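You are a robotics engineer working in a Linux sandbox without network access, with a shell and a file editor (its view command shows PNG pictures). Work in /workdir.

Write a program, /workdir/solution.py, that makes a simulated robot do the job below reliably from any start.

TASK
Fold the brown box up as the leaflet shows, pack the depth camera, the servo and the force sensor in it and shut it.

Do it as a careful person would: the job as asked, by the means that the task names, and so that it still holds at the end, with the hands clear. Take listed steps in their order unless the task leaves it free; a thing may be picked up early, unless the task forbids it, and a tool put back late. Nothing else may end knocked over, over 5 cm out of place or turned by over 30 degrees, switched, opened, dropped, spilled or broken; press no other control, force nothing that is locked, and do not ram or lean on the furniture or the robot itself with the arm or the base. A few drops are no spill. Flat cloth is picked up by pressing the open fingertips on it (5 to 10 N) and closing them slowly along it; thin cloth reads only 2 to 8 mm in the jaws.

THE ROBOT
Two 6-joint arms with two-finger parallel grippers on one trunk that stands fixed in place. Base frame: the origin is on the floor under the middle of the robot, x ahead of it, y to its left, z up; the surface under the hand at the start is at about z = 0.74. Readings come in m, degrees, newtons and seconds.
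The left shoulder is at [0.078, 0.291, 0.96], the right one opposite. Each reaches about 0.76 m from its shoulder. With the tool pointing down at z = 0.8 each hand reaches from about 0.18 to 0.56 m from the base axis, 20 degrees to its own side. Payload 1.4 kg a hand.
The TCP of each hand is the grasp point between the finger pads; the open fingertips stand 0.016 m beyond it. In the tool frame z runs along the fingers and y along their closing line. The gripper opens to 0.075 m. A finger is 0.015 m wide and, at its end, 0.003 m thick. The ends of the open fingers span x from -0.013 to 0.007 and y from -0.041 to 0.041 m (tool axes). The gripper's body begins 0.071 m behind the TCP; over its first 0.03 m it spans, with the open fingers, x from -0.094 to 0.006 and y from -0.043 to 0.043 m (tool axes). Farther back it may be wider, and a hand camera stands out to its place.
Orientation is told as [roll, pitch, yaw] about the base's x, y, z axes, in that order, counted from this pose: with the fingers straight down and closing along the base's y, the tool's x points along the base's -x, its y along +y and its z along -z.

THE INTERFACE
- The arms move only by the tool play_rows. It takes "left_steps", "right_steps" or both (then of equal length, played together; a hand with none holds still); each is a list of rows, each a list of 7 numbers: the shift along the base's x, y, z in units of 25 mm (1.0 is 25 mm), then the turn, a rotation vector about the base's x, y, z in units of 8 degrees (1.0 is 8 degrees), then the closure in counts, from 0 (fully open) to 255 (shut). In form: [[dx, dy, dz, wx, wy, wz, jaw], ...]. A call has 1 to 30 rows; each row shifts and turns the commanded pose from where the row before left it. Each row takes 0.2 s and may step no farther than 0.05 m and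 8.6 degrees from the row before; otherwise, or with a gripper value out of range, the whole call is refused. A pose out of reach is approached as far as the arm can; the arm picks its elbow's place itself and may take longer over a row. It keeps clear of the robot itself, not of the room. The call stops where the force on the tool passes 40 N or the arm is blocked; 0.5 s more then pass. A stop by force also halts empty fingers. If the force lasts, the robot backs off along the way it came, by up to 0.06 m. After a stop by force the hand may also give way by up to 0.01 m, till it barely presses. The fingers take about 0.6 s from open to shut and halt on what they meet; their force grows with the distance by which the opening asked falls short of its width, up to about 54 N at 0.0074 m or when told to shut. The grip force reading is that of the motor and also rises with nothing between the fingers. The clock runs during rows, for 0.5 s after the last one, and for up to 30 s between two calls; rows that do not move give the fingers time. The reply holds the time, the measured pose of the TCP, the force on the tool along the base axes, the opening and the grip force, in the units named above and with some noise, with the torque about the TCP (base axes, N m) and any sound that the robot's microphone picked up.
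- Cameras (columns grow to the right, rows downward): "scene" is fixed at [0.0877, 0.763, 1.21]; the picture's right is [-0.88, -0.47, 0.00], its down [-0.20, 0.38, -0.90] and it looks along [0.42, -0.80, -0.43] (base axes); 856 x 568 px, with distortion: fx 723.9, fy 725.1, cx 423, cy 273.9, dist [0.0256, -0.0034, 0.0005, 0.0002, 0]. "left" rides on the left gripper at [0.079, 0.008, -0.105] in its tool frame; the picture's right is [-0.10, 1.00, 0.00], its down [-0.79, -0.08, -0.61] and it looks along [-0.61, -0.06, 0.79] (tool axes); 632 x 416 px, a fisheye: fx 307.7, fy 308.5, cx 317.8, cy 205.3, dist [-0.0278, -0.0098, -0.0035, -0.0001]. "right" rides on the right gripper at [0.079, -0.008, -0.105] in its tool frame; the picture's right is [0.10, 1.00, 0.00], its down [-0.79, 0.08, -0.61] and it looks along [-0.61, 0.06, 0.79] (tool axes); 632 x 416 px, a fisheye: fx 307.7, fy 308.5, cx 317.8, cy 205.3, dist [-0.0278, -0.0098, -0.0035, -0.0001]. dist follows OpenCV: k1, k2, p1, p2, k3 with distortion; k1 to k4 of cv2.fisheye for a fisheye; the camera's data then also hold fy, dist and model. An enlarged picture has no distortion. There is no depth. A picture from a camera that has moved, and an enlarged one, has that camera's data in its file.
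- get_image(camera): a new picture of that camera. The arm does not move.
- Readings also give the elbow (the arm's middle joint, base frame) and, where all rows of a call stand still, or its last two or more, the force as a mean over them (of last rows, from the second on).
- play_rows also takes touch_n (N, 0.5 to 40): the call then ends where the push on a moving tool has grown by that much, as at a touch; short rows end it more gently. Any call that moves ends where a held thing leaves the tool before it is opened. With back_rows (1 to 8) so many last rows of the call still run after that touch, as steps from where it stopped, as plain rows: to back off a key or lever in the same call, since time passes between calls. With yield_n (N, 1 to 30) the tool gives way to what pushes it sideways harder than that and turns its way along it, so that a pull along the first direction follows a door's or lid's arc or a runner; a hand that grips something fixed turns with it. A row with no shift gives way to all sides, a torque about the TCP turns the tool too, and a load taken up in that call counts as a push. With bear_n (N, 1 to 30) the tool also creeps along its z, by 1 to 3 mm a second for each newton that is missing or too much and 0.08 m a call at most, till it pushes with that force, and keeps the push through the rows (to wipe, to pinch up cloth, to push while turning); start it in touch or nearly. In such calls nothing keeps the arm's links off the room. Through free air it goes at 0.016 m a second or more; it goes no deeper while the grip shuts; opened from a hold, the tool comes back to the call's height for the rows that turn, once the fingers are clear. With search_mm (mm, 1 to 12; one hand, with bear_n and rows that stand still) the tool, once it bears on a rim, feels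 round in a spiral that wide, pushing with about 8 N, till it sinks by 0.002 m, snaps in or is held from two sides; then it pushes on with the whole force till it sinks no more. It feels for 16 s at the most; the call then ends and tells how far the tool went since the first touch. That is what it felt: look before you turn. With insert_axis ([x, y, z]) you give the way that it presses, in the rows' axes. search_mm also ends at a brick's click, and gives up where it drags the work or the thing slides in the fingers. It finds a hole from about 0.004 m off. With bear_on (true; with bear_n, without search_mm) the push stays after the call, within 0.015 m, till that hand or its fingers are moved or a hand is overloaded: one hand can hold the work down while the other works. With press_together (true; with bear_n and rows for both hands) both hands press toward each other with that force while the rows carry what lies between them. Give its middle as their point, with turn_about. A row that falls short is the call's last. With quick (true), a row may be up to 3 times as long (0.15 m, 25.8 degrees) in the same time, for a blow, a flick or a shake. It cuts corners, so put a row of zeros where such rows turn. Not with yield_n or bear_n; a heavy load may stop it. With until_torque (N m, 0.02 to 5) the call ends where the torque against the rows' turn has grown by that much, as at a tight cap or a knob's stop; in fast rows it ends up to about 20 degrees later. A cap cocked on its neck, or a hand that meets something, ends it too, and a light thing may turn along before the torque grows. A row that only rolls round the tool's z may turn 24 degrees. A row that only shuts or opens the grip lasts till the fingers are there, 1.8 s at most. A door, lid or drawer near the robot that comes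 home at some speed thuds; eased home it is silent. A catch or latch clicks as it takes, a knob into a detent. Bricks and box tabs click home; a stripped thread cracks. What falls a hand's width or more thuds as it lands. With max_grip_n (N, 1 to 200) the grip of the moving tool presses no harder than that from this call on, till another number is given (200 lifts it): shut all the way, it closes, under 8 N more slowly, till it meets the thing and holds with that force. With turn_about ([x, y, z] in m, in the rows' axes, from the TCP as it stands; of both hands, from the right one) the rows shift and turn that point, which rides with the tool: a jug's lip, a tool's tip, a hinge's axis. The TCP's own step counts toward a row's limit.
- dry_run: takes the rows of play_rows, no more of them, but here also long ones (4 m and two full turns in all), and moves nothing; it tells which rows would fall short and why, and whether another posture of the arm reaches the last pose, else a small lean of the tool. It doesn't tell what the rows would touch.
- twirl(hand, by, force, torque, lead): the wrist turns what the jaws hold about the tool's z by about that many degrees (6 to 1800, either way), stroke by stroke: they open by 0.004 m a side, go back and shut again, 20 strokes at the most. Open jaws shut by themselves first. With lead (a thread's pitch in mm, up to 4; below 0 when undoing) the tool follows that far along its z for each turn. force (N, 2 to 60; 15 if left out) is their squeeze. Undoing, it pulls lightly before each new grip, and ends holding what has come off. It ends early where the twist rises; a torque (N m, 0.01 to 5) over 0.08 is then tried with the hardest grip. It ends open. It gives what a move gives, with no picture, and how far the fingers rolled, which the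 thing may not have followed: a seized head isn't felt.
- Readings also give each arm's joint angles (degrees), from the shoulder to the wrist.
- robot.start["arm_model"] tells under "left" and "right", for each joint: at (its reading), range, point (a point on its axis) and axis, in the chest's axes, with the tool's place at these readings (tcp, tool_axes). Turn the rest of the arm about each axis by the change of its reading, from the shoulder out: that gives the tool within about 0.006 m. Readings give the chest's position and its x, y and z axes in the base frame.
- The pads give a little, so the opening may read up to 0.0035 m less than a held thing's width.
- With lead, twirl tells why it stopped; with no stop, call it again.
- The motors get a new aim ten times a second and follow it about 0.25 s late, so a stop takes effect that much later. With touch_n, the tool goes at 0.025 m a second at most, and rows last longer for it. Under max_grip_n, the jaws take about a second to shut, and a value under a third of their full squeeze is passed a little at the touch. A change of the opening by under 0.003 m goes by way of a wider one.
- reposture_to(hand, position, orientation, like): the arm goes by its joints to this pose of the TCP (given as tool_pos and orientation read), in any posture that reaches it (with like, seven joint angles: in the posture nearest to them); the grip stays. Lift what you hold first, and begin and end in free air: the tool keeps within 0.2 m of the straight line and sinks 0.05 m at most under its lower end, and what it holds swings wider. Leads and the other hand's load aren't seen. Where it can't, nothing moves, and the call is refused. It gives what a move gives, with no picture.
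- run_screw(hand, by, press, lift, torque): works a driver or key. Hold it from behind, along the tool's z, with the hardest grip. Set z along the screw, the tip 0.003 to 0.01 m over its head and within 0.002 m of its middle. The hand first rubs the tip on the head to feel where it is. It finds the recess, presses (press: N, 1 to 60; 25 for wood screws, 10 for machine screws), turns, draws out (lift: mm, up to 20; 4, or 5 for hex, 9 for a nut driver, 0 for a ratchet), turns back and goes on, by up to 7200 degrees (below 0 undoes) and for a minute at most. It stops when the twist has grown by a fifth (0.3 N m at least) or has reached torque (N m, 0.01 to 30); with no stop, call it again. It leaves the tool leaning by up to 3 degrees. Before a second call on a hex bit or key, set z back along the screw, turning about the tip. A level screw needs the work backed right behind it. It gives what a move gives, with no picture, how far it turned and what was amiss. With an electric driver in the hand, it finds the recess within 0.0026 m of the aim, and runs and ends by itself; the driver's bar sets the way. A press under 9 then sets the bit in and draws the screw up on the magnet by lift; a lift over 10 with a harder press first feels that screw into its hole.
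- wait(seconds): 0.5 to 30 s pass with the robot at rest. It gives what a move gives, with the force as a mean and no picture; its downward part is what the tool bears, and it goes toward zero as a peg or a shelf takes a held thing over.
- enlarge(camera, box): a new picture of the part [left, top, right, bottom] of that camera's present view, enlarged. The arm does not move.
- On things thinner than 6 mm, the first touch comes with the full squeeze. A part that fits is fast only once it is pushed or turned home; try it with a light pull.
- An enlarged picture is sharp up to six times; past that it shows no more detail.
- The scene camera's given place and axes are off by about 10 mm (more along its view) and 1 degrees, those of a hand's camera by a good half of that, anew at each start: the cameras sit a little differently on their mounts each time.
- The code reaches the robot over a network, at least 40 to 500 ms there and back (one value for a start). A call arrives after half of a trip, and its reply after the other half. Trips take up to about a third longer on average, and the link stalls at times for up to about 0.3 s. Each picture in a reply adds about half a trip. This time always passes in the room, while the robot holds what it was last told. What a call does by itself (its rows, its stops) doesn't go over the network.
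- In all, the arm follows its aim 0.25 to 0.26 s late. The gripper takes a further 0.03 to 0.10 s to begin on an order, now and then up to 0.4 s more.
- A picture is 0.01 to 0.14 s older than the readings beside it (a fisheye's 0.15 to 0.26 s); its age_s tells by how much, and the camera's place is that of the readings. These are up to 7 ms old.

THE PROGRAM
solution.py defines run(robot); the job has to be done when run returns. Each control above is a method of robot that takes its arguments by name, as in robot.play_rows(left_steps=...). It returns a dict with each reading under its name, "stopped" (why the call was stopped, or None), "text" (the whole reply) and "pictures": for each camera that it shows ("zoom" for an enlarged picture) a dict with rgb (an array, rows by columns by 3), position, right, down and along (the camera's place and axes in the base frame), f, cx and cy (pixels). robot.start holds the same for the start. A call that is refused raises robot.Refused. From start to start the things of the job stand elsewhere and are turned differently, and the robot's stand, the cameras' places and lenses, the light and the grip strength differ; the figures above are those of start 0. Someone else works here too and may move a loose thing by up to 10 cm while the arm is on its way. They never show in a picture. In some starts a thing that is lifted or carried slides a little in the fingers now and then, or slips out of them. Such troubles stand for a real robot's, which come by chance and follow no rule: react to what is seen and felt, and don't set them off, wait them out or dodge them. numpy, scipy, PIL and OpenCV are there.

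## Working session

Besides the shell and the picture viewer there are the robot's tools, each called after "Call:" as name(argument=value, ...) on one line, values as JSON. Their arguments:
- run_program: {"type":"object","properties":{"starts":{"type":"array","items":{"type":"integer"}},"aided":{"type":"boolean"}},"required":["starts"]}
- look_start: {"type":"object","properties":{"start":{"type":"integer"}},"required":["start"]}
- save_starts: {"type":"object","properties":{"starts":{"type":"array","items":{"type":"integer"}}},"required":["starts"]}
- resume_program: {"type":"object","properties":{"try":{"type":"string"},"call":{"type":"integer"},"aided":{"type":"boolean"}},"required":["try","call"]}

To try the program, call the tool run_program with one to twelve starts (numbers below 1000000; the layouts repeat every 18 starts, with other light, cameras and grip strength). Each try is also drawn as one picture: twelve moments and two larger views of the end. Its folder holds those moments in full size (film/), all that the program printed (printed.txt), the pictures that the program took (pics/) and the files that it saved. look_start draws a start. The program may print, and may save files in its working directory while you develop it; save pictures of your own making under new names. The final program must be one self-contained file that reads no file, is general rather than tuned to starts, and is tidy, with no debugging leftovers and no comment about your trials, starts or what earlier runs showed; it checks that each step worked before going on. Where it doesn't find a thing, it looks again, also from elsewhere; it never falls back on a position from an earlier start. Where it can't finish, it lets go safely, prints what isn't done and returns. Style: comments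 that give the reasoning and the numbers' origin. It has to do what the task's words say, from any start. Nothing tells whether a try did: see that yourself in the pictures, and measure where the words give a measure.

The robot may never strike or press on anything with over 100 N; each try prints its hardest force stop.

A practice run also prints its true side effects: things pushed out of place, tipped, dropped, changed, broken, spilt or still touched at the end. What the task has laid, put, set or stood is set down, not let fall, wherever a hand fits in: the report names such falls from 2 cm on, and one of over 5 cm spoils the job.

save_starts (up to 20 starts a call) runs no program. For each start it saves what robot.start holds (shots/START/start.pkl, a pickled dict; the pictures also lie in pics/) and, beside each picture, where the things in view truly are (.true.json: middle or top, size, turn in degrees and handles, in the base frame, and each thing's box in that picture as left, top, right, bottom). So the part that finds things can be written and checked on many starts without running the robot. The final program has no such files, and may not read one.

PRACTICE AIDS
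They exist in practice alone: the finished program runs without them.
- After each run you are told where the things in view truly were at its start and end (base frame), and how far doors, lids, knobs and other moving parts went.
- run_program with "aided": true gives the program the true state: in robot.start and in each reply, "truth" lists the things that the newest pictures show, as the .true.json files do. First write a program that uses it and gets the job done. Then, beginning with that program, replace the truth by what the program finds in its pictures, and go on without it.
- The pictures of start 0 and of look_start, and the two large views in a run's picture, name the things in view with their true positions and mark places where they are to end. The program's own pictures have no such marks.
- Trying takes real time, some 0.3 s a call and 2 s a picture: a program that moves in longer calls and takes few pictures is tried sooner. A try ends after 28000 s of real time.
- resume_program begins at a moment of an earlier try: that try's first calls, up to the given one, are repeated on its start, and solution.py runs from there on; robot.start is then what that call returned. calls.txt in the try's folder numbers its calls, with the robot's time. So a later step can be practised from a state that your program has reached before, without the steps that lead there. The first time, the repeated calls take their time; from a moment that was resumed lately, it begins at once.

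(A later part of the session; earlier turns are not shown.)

```bash
cd /workdir && wc src/*
```

```text
   167    925   6768 src/a_geom.py
   145    996   7392 src/b_box.py
   289   1969  15367 src/c_track.py
   125    871   6834 src/d_room.py
   198   1122   9067 src/e_arm.py
   134    892   5880 src/f_plan.py
   227   1259  10784 src/g_work.py
   215   1600  12636 src/h_carry.py
   540   3572  28846 src/i_job.py
  2040  13206 103574 total
```

```bash
cd /workdir && cat src/i_job.py
```

```text
# ---------------------------------------------------------------- folding
# A crease that is held bent for some seconds keeps about 0.68 of what it was bent beyond
# 15 degrees. So a panel that is to stay square must be folded to about 150.
LATCHED = {'front': 89.4, 'top': 82.5, 'inner': 96.5, ('side', 1): 89, ('side', -1): 89,
           ('front ear', 1): 90, ('front ear', -1): 90}     # the angles that the tabs lock


def ray(degrees):
    return np.array([cosd(degrees), sind(degrees)])


def on_inner(front, rolled, along, off):
    """(out, up) from the front crease: a point off the inner wall's outer face, when that has
    rolled by so many degrees from the front wall's plane."""
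    return 45 * ray(front) + 6.7 * ray(front + 0.65 * rolled) + along * ray(front + rolled) + off * ray(front + rolled - 90)


def on_lid(back, lid, along, off):
    """(out, up) from the back crease: a point off the lid's outer face."""
    return 45 * ray(back) + along * ray(back + lid) + off * ray(back + lid - 90)


def on_flap(back, lid, flap, along, off):
    return on_lid(back, lid, 128, 0) + along * ray(back + lid + flap) + off * ray(back + lid + flap - 90)


def stances(arms, pitches=(0, 10, 20, 30, -10, -20)):
    """Options for a hand that works across a crease: its camera to either side, and its lean along the crease."""
    return [(0.25 * abs(pitch) + 3 * (arm.pose()[0][2] > 0.9), arm, (camera, pitch))
            for arm in arms for camera in (1, -1) for pitch in pitches]


class Folder(Packer):
    def bite(self, name, to):
        """Bends a panel up from the table within one hand: one fingertip pins its parent, the
        other pad catches its edge, and the jaws close while the hand rolls inward. The opening
        limits how far in the fingertip can stand, so it takes two or three bites to reach to."""
        press, edge = 24, 'inner' if name == 'top' else name
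        length = 49.5 if name == 'top' else PANELS[name].length
        flat = self.bent(edge) < 14
        start, roll = -2.8 * flat, 29        # at first the outer tip is a good card's thickness lower

        def inside_by():
            return min(OPEN - 6 - length * cosd(self.bent(edge)), length + 2)

        def plan(box, camera, pitch, along):
            crease, low = Crease(box, name), 1.5 + 6 * sind(abs(pitch))
            return [tip_aim(crease.point(-inside_by(), up, along), facing(crease.out, camera, -by, pitch), gap, -crease.out, -force * Z)
                    for up, by, gap, force in ((max(25, 12 + length * sind(self.bent(edge))), start, OPEN, 0),
                                               (low, start, OPEN, press), (low, roll, 60, press))]

        moving = [other for other, panel in PANELS.items() if PANELS[name].index in panel.line]
        room = 45 if name[0] == 'side' else 18
        # A finger that leans along the crease would reach a flat panel's edge only with its corner.
        options = [(cost + 0.02 * abs(along) + flat * max(0, abs(stance[1]) - 8), arm, (*stance, along))
                   for cost, arm, stance in stances(self.arms) for along in {0, room, -room}]
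        action, (_, down, _) = self.alone(plan, options, moving)
        arm, crease, before, reach = action.arm, Crease(self.box, name), self.bent(edge), inside_by()
        self.bear(arm, down)
        # The links flex under the press, unseen by the readings: so the roll is counted from the pose as now read.
        landed = arm.pose()[1]

        def pinning(by, gap, force=press):
            # The squeeze draws the inner fingertip toward the crease; the arm takes some of that over.
            return arm.boosted(tip_aim(arm.tip(-crease.out), turn(crease.axis, by - start) @ landed, gap, -crease.out,
                                       -force * (Z + np.interp(by, [start, 8], [0, 0.15]) * crease.out)))

        def chord(by):
            """The opening at which the outer pad stays on the panel's edge."""
            return reach * cosd(by) + np.sqrt(length ** 2 - (length * sind(before) + reach * sind(by)) ** 2)

        def span(by):
            """The opening at which the outer pad lies on the panel, folded as far as goes with this roll."""
            fold = 80 + (to - 80) * by / roll
            return (CARD / 2 * (1 + cosd(fold)) + reach * sind(fold)) / sind(fold - by)

        # The jaws close slowly, or their jolt would stop the call.
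        for gap in chord(0) - np.array([5, 8, 11] if flat else [2]):
            going = self.play({arm: [(arm.told_q, now) for now in np.arange(gap, arm.told_gap, 1.2)[::-1]]}, max_grip_n=200)
            if arm.grip > 12 or not going:
                break
        # The roll goes in short calls, so that the press can be kept up between them.
        for rolls in np.linspace(start, roll, 49)[1:].reshape(12, -1):
            if flat:
                # Only friction lifts a flat edge. The jaws close faster than the chord shrinks,
                # so the inner fingertip slides and the squeeze stays as hard as it can be.
                gaps = gap + chord(rolls) - chord(0) - np.interp(rolls, [start, 16, roll], [0, 5, 6])
            else:
                gaps = span(rolls)
            aims = [pinning(by, max(now, arm.gap - 3)) for by, now in zip(rolls, gaps)]
            going = going and self.play({arm: [(q, now) for (q, _), now in zip(self.way(arm, aims), gaps)]},
                                        max_grip_n=200 if flat else 7) and (arm.grip > 1 or not flat)
            arm.keep_up(press)
            if not going:
                break
        folded = going and not flat and arm.gap < reach * cosd(roll) + length / 3
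        if folded:
            self.jaws(arm, span(roll), max_grip_n=16)
        self.wait(5.5 if folded else 3.5 if going else 0.5)
        arm.boost = 0
        back = [pinning(rolls[-1], np.clip(arm.gap + 4, 55, OPEN), 13), pinning(rolls[-1] / 2, OPEN, 8), pinning(0, OPEN, 0)]
        self.move(arm, *[aim if going else aim.slack() for aim in back], back[-1].moved(Z * 0.075), step=12)
        guesses = [('top', 12, 3), ('inner', 4, 10)] if name == 'top' else [(name, before + 25, 35)]
        # A side that is folded right over levers its ears back against the flat walls.
        guesses += [(ear, self.angle(ear) - 2, 6) for ear in moving[1:] if name[0] == 'side' and before > 20]
        self.look_across(arm, crease.out, guesses)

    def look_across(self, arm, out, guesses):
        """Looks at a panel from beyond its edge and from well inside its crease: in any one view
        it may be seen edge-on, or its edge may move along the line of sight."""
        (p, R), views = arm.pose(), []

        def plan(_, shift, yaw):
            return [Aim(p + shift * MM * out, turn(Z, yaw) @ R, OPEN)]

        for far in (70, -90):
            options = [(abs(far - shift - 88 * out @ turn(Z, yaw) @ R[:, 0]) / 5 + abs(yaw) / 50, arm, (shift, yaw))
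                       for shift in (-90, -60, -20, 0, 30, 60) for yaw in (0, 25, -25, 50, -50)]
            self.travel(arm, self.choose(plan, options).aims(self.box)[0])
            views.append(self.view(arm))
        self.look(arm, guesses, views)

    def bent(self, name):
        """A panel's angle; the inner wall's is counted from the front wall, over the narrow top."""
        return self.angle(name) + (self.angle('top') if name == 'inner' else 0)

    def holding_spots(self, name):
        """Where the other hand can pin the blank while one works at the front or at the back."""
        if name == 'front':
            return [('back', 0, 92), ('lid', 0, 140), ('lid', 0, 180), ('lid', 0, 220)]
        return [('top', u, -116) for u in (0, 70, -70)] + [('inner', u, -150) for u in (70, -70)]

    def push_ear(self, name, to):
        """Sweeps an ear in with a pad. It pushes low, where the side wall doesn't give way."""
        end = name[0].split()[0]
        arm = self.roles()[end == 'back']

        def plan(box, ahead, lean):
            crease = Crease(box, name)
            up, inward = crease.axis * np.sign(crease.axis[2]), unit(crease.up * [1, 1, 0])
            tilt = turn(unit(cross(Z, arm.chain.point[0] - crease.at)), lean)

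            def at(angle, clear=0, force=0.0):
                along, push = ray(angle) @ [crease.out, crease.up], ray(angle + 90) @ [crease.out, crease.up]
                R = (tilt @ turn(cross(Z, inward), np.interp(angle, [60, 120], [0, 8]))
                     @ turn(cross(crease.out, inward), ahead) @ facing(cross(-crease.out, Z)))
                slant = max(0, ahead - angle)          # then the ear's end meets the pad first
                clear = (clear + CARD / 2 + 13 * sind(slant)) / cosd(slant) + 4 * max(0, sind(angle - 90 - ahead))
                point = crease.at + (along * (crease.length - 13) - up * 12 - push * clear - 6 * R[:, 0]) * MM
                return tip_aim(point, R, 36, -inward, push * force)

            beside = at(crease.angle, 13 + 33 * norm(up[:2]))      # the ear's upper edge overhangs
            return [beside.moved(Z * 0.05), beside,
                    *[at(angle, 0, 0.8) for angle in np.linspace(crease.angle, to, 10)[1:]],
                    at(to - 30), at(to - 55, 3), at(to - 55, 3).moved(Z * 0.05)]

        action = self.choose(plan, [(0.3 * abs(lean) + 0.05 * abs(ahead - 10), arm, (ahead, lean))
                                    for ahead in range(-40, 41, 10) for lean in (0, 6, 12, 20, 28, -6)], list(PANELS))
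        self.hold_down(action, self.holding_spots(end), 22)
        aims = self.begin(action)
        self.move(arm, aims[1], step=15)
        self.settle(arm, aims[1], 2)
        self.move(arm, *aims[2:-3], step=8)
        self.wait(5)
        self.move(arm, *aims[-3:], step=15)
        self.look(arm, [(name, 75, 33), (('side', name[1]), self.angle(('side', name[1])) - 3, 9)])

    def square_side(self, name):
        """A side that gave way under its ears is pushed a little past upright with a pad."""
        arm = self.roles()[0]

        def plan(box, camera, pitch):
            crease = Crease(box, name)
            along = -35 * np.sign(crease.axis @ box.R[0][:, 1])
            return [tip_aim(crease.point(out, up, along), facing(crease.out, camera, 0, pitch), 50, crease.out)
                    for out, up in ((28, 62), (28, 30), (-2, 30), (20, 32), (20, 65))]

        action = self.choose(plan, stances([arm]), list(PANELS))
        self.hold_down(action, self.holding_spots('front'), 22)
        aims = self.begin(action)
        self.move(arm, *aims[1:3], step=10)
        self.move(arm, *aims[3:], step=12)
        self.look(arm, [(name, 82, 18)])

    def pin_base(self, action):
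        self.hold_down(action, [('base', u, v) for u in (0, 40, -40) for v in (32, 20)], 25)

    def raise_front(self):
        """A leaning finger slides under the inner wall, whose creases were bitten, and lifts both walls."""
        arm = self.roles()[0]

        def plan(box, camera, pitch):
            crease, low = Crease(box, 'front'), 3.5 + 6 * sind(abs(pitch))
            stops = [((115, 35), 0), ((108, low), 0), ((85, low), 0)] + [
                (on_inner(front, rolled, 30, off), force) for front, rolled, off, force in (
                    (8, 22, 6, 1), (18, 26, 3, 1), (32, 32, 1.5, 1), (48, 37, 1.5, 1.3), (64, 41, 1.5, 1.6),
                    (80, 44, 1.5, 2), (60, 30, 1.5, 0), (40, 20, 3, 0))] + [((85, 75), 0), ((75, 115), 0)]
            return [tip_aim(crease.point(*at), facing(crease.out, camera, 35, pitch), OPEN, crease.out, -crease.out * force)
                    for at, force in stops]

        action = self.choose(plan, stances([arm]), list(PANELS))
        self.pin_base(action)
        aims = self.begin(action)
        self.move(arm, aims[1], step=12)
        self.settle(arm, aims[1])
        self.move(arm, *aims[2:-4], step=6)
        self.wait(4)
        self.move(arm, *aims[-4:], step=12)
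        self.look_across(arm, Crease(self.box, 'front').out, [('front', 42, 20), ('inner', self.angle('inner'), 8)])

    def crease_top(self):
        """Of the narrow top's two creases, whichever gives first goes on giving, and that must be
        the first one. So the pads clamp the second, and the hand rolls about the first."""
        arm = self.roles()[0]

        def plan(box, camera, pitch):
            crease = Crease(box, 'front')
            front, wall = crease.angle, crease.angle + self.bent('inner')
            stops = ((front, wall, 72, 36, 0), (front, wall, -3, 36, 0), (front, wall - 10, -3, 0, 0), (38, 85, -3, 0, 5),
                     (38, 120, -3, 0, 5), (42, 97, -3, 0, 0), (42, 92, -3, 30, 0), (42, 90, 72, 40, 0))
            return [tip_aim(crease.point(*45 * ray(front) + along * ray(wall)), facing(crease.out, camera, 90 - wall, pitch),
                            gap, None, force * ray(front - 90) @ [crease.out, Z]) for front, wall, along, gap, force in stops]

        action = self.choose(plan, stances([arm]), list(PANELS))
        self.hold_down(action, self.holding_spots('front'), 22)
        aims = self.begin(action)
        self.move(arm, aims[1], step=12)
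        self.settle(arm, aims[1])
        self.move(arm, aims[2], swing=2, max_grip_n=30)
        self.move(arm, *aims[3:5], step=4, swing=2)
        self.wait(5)
        self.move(arm, *aims[5:], step=12, swing=5)
        self.look_across(arm, Crease(self.box, 'front').out, [('front', 40, 15), ('top', 45, 20), ('inner', 6, 4)])

    def roll_over(self):
        """The back of the leading finger pushes the inner wall over the ears and down. Pushed
        from straight above, the narrow top's first crease bends most, as it must for the top
        to clear the ears. A hard pinch just over the base then draws the tabs into their slots."""
        arm = self.roles()[0]

        def plan(box, camera, pitch):
            crease, low = Crease(box, 'front'), 7 + 6 * sind(abs(pitch))

            def pad(finger, at, lean, gap, out=0, down=0):
                return tip_aim(crease.point(*at), facing(crease.out, camera, lean, pitch), gap, finger * crease.out,
                               out * crease.out - down * Z)

            behind = on_inner(crease.angle, self.bent('inner'), 28, 18)
            stops = ((55, 55, 22, 45, -1, 0), (72, 58, 18, 45, -2, 1), (88, 62, 10, 45, -3, 3), (91, 68, 5, 45, -2, 4),
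                     (88, 77, 0, 45, -1, 5), (85, 90, 0, 45, 0, 5), (85, 105, 0, 45, 0.5, 5), (86, 122, 0, 42, 1, 4),
                     (88, 145, 0, 34, 2, 3))
            return [pad(-1, (behind[0], max(105, behind[1] + 15)), 27, 45), pad(-1, behind, 27, 45),
                    *[pad(-1, on_inner(front, rolled, 33, 3), *rest) for front, rolled, *rest in stops],
                    pad(1, (2.5, low), 0, 27, 0, 2), pad(1, (1.5, low), 7, 0), pad(1, (1.5, low), 0, 0)]

        action = self.choose(plan, stances([arm]), list(PANELS))
        self.pin_base(action)
        aims = self.begin(action)
        self.move(arm, aims[1], step=10, max_grip_n=200)
        self.move(arm, *aims[2:6], step=3, swing=3)
        for aim in aims[6:-2]:
            # The robot may take the wall that slips past its fingers for a lost load, and stop.
            if not self.move(arm, aim, step=1.5):
                self.move(arm, aim, step=2)
        self.clicks = 0
        self.move(arm, aims[-2], swing=1.5)
        self.move(arm, aims[-1], swing=2)
        self.wait(2)
        self.jaws(arm, arm.gap + 0.5)
        self.wait(1)
        self.jaws(arm, 0)
        # Two walls and the ear between them are under 10 mm thick.
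        tight = arm.gap < 11
        here = Aim(*arm.pose(), 35)
        self.move(arm, here)
        self.move(arm, here.moved(Z * 0.09), step=15)
        guesses = [('front', 80, 25), ('top', 75 if tight else 50, 4), ('inner', 90, 35)]
        guesses += [(name, self.angle(name) + 4, 6) for name in list(LATCHED)[3:]]
        self.look_across(arm, Crease(self.box, 'front').out, guesses)

    def latch(self):
        """A press on the rolled wall's ridge clicks its tabs home."""
        def plan(box, camera, pitch):
            crease = Crease(box, 'front')
            aim = tip_aim(self.ridge(box), facing(crease.out, camera, 0, pitch), 0)
            return [aim.moved(Z * 0.03), aim.pushing(-28 * Z)]

        action, (hover, press) = self.alone(plan, stances(self.roles()[:1]), list(PANELS))
        action.arm.pressing = True
        self.bear(action.arm, press.pushing(-14 * Z))
        for force in (22, 28, 28):
            if not self.clicks:
                self.move(action.arm, action.arm.bearing(press.pushing(-force * Z)))
        self.ease_off(action.arm)
        if self.clicks:
            self.tracker.fix(LATCHED)
        self.look(action.arm)

    @staticmethod
    def ridge(box):
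        return box.point('top', [0, -118, 0])

    def raise_back(self):
        """One hand tips the tray up by its front wall, so that the other can get under the lid.
        That one then stays there while the tray is set down again, and pushes the back wall upright."""
        front, back = self.roles()

        def pushing(box, camera, pitch):
            crease = Crease(box, 'back')

            def at(tilt, wall, lid):
                return on_lid(tilt + wall, lid, 60, 5) + 140 * (ray(tilt) - ray(0))

            # Pushed near its crease, the lid stays almost straight, so its wings pass the back ears.
            stops = [((235, 50), 60, 0), ((170, 38), 60, 0), ((80, 38), 60, 0), (at(25, 12, 15), 60, 0)]
            stops += [(at(tilt, wall, 13), lean, 3 * ray(tilt + wall + 105)) for tilt, wall, lean in (
                (17, 27, 56), (8, 44, 51), (0, 62, 45), (0, 78, 38), (0, 90, 32))]
            stops += [(at(0, 70, 10), 35, 0), (on_lid(40, 5, 60, 12), 50, 0), (on_lid(35, 5, 150, 25), 55, 0)]
            return [tip_aim(crease.point(*point), facing(crease.out, camera, lean, pitch), 0, None,
                            force * np.ones(2) @ [crease.out, Z]) for point, lean, force in stops]

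        def tipping(box, camera, pitch):
            crease = Crease(box, 'front')
            grip = tip_aim(self.ridge(box) - Z * 13.5 * MM, facing(crease.out, camera, 0, pitch), 30)
            tipped = [Aim(crease.at + turn(crease.axis, -tilt) @ (grip.p - crease.at), turn(crease.axis, -tilt) @ grip.R, 0,
                          -force * Z, torque=crease.axis * torque) for tilt, force, torque in (
                (0, 4, 0), (12, 4, 0), (25, 4, 0), (17, 8, 0.4), (8, 8, 0.4), (0, 8, 0.4))]
            return [grip.moved(Z * 0.04), grip, *tipped]

        self.park(back)
        tip = self.begin(self.choose(tipping, stances([front]), list(PANELS)))
        push = self.choose(pushing, stances([back]), list(PANELS)).aims(self.box)
        self.move(front, tip[1], step=12)
        self.jaws(front, 0, max_grip_n=35)
        if not 5 < front.gap < 13:
            raise Trouble('the front wall is not between the fingers')
        self.travel(back, push[0])
        self.settle(back, push[0], 2)
        self.move(front, *tip[2:5], swing=4)
        self.move(back, *push[1:4], step=10)
        for held, pushed in zip(tip[5:], push[4:]):
            self.play({front: self.way(front, [held]), back: self.way(back, [pushed])}, step=6, swing=3)
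        self.move(back, *push[7:9], step=6)
        self.wait(4)
        self.move(back, *push[9:], step=10)
        here = Aim(*front.pose(), 25)
        self.move(front, here)
        self.move(front, here.moved(Z * 0.07), step=15)
        self.look(front, [('back', 45, 15), ('lid', 5, 4)])

    def shut(self):
        """One hand holds the tray by its ridge while the other folds the lid over, its lower finger
        behind the back wall. Then the first pushes the flap in behind the front wall. The flap
        was creased short of square, so it springs against that wall and keeps the lid shut."""
        front, back = self.roles()

        def lid_pad(box, camera, pitch, point, lean, gap, force=(0, 0)):
            crease = Crease(box, 'back')
            return tip_aim(crease.point(*point), facing(crease.out, camera, lean, pitch), gap, -crease.out,
                           np.array(force) @ [crease.out, Z])

        def flap_tip(box, camera, pitch, point, lean=25, force=(0, 0), gap=0):
            crease = Crease(box, 'back')
            return tip_aim(crease.point(*point), facing(-crease.out, camera, lean, pitch), gap, None,
                           np.array(force) @ [crease.out, Z])

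        def folding(box, *stance):
            wall, lid = self.angle('back'), self.angle('lid')
            lean = max(40, 100 - wall - lid)
            stops = [(on_lid(wall, lid, 150, 30), lean, 0), (on_lid(wall, lid, 60, 14), lean, 0),
                     (on_lid(66, 8, 60, 5), 42, 0, (-2, 1)), (on_lid(78, 10, 60, 5), 38, 0, (-2.5, 0)),
                     (on_lid(90, 12, 60, 5), 32, 0, (-3, -1))]
            stops += [(on_lid(90, lid, 60, off), lean, 71, (out, -3.5)) for lid, off, lean, out in (
                (24, 4, 28, -2), (35, 3, 28, -1.7), (45, 2.5, 28, -1.5), (58, 1.5, 30, -1.3), (69, 1.5, 35, -1))]
            return [lid_pad(box, *stance, *stop) for stop in stops]

        def tucking(box, *stance):
            out = (self.ridge(box) - Crease(box, 'back').at) @ Crease(box, 'back').out / MM
            return [flap_tip(box, *stance, (out, 75), 35), flap_tip(box, *stance, (out, 46), 35, (0, -12)),
                    flap_tip(box, *stance, (out - 1, 50), 35), flap_tip(box, *stance, (-178, 72))]

        fold = self.choose(folding, stances([back]), list(PANELS))
        tuck = self.choose(tucking, stances([front]), list(PANELS), fold.balls())
        self.park(back)
        hold = self.begin(tuck)
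        self.bear(front, hold[1])
        front.pressing = True
        box, aims = self.box, fold.aims(self.box)
        self.travel(back, aims[0])
        self.settle(back, aims[0], 1.5)
        self.move(back, aims[1], step=15, max_grip_n=200)
        self.move(back, *aims[2:-1], step=4)
        self.tracker.guess('back', 90, 2)
        self.tracker.guess('lid', 70, 10)
        # The wings must have gone in by now, or the fingertip would have been held back.
        if (back.tip(-Crease(box, 'back').out) - aims[-2].at)[2] > 10 * MM:
            self.move(back, *[aim.slack() for aim in aims[-3::-1]], step=8)
            self.look(front, [('back', 55, 10), ('lid', 20, 12)])
            raise Trouble('the wings did not go in')
        front.pressing = False
        self.move(front, *hold[2:], step=12)
        self.move(back, aims[-1], step=4)
        self.look(front)
        seen = self.box
        wall, lid, flap = self.angle('back'), self.angle('lid'), self.angle('flap')

        def both(lower, flap, off, push, step=4):
            ahead = flap_tip(seen, *tuck.settings, on_flap(wall, lid + min(lower, 7), flap, 25, off), force=(push, 0))
            behind = lid_pad(box, *fold.settings, on_lid(90, 69 + lower, 60, 1.5), 35, 71, (-1 - 0.7 * push, push / 3 - 4))
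            self.play({front: self.way(front, [ahead]), back: self.way(back, [behind])}, step=step)

        both(0, flap, 12, 0, step=10)
        for angle, push in ((flap + 5, 2), (84, 5), (95, 6.5)):
            both(0, angle, 5, push)
        both(78 - lid, 92, 5, 6)
        both(82 - lid, 92, 22, 0, step=8)
        both(86 - lid, 70, 28, 0, step=8)
        self.wait(3)
        self.press_lid(front, seen, tuck.settings)
        off = lid_pad(box, *fold.settings, on_lid(90, 86, 62, 3), 32, OPEN)
        self.move(back, off, off.moved(0.05 * (Z + Crease(box, 'back').out)), step=8)
        self.ease_off(front)
        self.move(front, Aim(*front.pose(), OPEN).moved(Z * 0.05))
        self.look(front, [('back', 88, 2), ('lid', 88, 8), ('flap', 87, 2)])

    def press_lid(self, arm, box, stance):
        """With one fingertip on the lid and the other on the ridge, the lid goes down just flush."""
        crease = Crease(box, 'front')
        aim = tip_aim(self.ridge(box), facing(crease.out, stance[0], 0, stance[1]), 14, crease.out).moved(-crease.out * 2 * MM)
        self.move(arm, aim.moved(Z * 0.025), step=12)
        self.bear(arm, aim.pushing(-14 * Z))
        arm.pressing = True
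        self.wait(4)


# ---------------------------------------------------------------- the job
class Job(Folder):
    def __init__(self, robot, start):
        super().__init__(robot, start)
        self.undone, self.folding, self.lost = 'all', False, False

    def step(self, what, done, act, tries=3):
        """Repeats act, which is told how often it was tried before, till done() holds."""
        self.undone = what
        for tried in range(tries):
            if done() and not self.lost:
                return
            try:
                if self.lost:
                    self.recover()
                    if done():
                        return
                if self.folding and self.angle('back') < 8 and self.off_place() > 45:
                    self.drag()
                act(tried)
            except (Trouble, self.robot.Refused) as trouble:
                print(f'{what}: {trouble}; looking again')
                self.lost = True
        if self.lost:
            self.recover()
        if not done():
            raise Trouble('it did not work')

    def let_go(self):
        for arm in self.arms:
            if arm.grip > 3 and arm.gap > 2:
                self.play({arm: [(arm.q, min(OPEN, arm.gap + 15))]})
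            arm.pressing = arm.pose()[0][2] < 0.85
            self.ease_off(arm)

    def recover(self):
        self.let_go()
        if self.edge is not None:
            self.look_round()
        self.lost = False

    def lay_out(self):
        self.step('find the blank', lambda: self.edge is not None, lambda _: self.survey())
        self.place = self.work_place()
        for name in THINGS:
            self.step(f'find the {name}', lambda: name in self.things, lambda _: self.look_round(), 2)
        for name in THINGS:
            self.step(f'set the {name} aside', lambda: name not in self.things or not self.in_the_way(name, self.things[name]),
                      lambda _: self.set_aside(name), 5)
        self.step('lay the blank straight', lambda: self.off_place() < 22, lambda _: self.drag(), 5)
        self.folding = True

    def sides(self):
        for s in (1, -1):
            self.step('fold a side up', lambda: self.angle(('side', s)) > 76,
                      lambda _: self.bite(('side', s), 154 if self.angle(('side', s)) < 50 else 149), 12)

    def ears(self):
        for name in [(ear, s) for ear in ('back ear', 'front ear') for s in (1, -1)]:
            # An ear short of square overhangs its wall's crease, and that wall then jams on it.
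            self.step('fold an ear in', lambda: self.angle(name) > 84.5, lambda tried: self.push_ear(name, 153 + 3 * tried), 4)
        for name in (('side', 1), ('side', -1)):
            self.step('square a side', lambda: self.angle(name) > 77.5, lambda _: self.square_side(name))

    def front_wall(self):
        self.step('crease the inner wall', lambda: self.bent('inner') > 12.5, lambda _: self.bite('top', 100), 5)
        self.step('raise the front wall', lambda: self.angle('front') > 30, lambda _: self.raise_front())
        self.step("crease the wall's top", lambda: self.angle('top') > 32, lambda _: self.crease_top())

    def inner_wall(self):
        self.step('roll the inner wall over', lambda: self.bent('inner') > 168 and self.angle('front') > 82,
                  lambda _: self.roll_over())
        self.step('click the tabs home', lambda: self.tracker.fixed, lambda _: self.latch())

    def wings(self):
        for s in (1, -1):
            self.step('fold a wing in', lambda: self.angle(('wing', s)) > 86,
                      lambda _: self.bite(('wing', s), 161 + 3 * (self.angle(('wing', s)) > 78)), 6)
        self.step('fold the flap in', lambda: self.angle('flap') > 48, lambda _: self.bite('flap', 110), 5)

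    def back_wall(self):
        self.step('raise the back wall', lambda: self.angle('back') > 35, lambda _: self.raise_back())

    def contents(self):
        for name in list(THINGS)[::-1]:
            self.step(f'pack the {name}', lambda: self.packed(name),
                      lambda _: self.pack(name) if name in self.things else self.look_round(), 7)

    def lid(self):
        self.step('shut the lid', lambda: self.angle('back') + self.angle('lid') > 174, lambda _: self.shut())


def run(robot):
    job = Job(robot, robot.start)
    try:
        for stage in (job.lay_out, job.sides, job.ears, job.front_wall, job.inner_wall, job.wings, job.back_wall,
                      job.contents, job.lid):
            stage()
        print('The box is folded, packed and shut.')
    except (Trouble, robot.Refused) as trouble:
        print(f'Not done: {job.undone} ({trouble}), nor what comes after that.')
    job.let_go()
    job.park(*job.arms)
```

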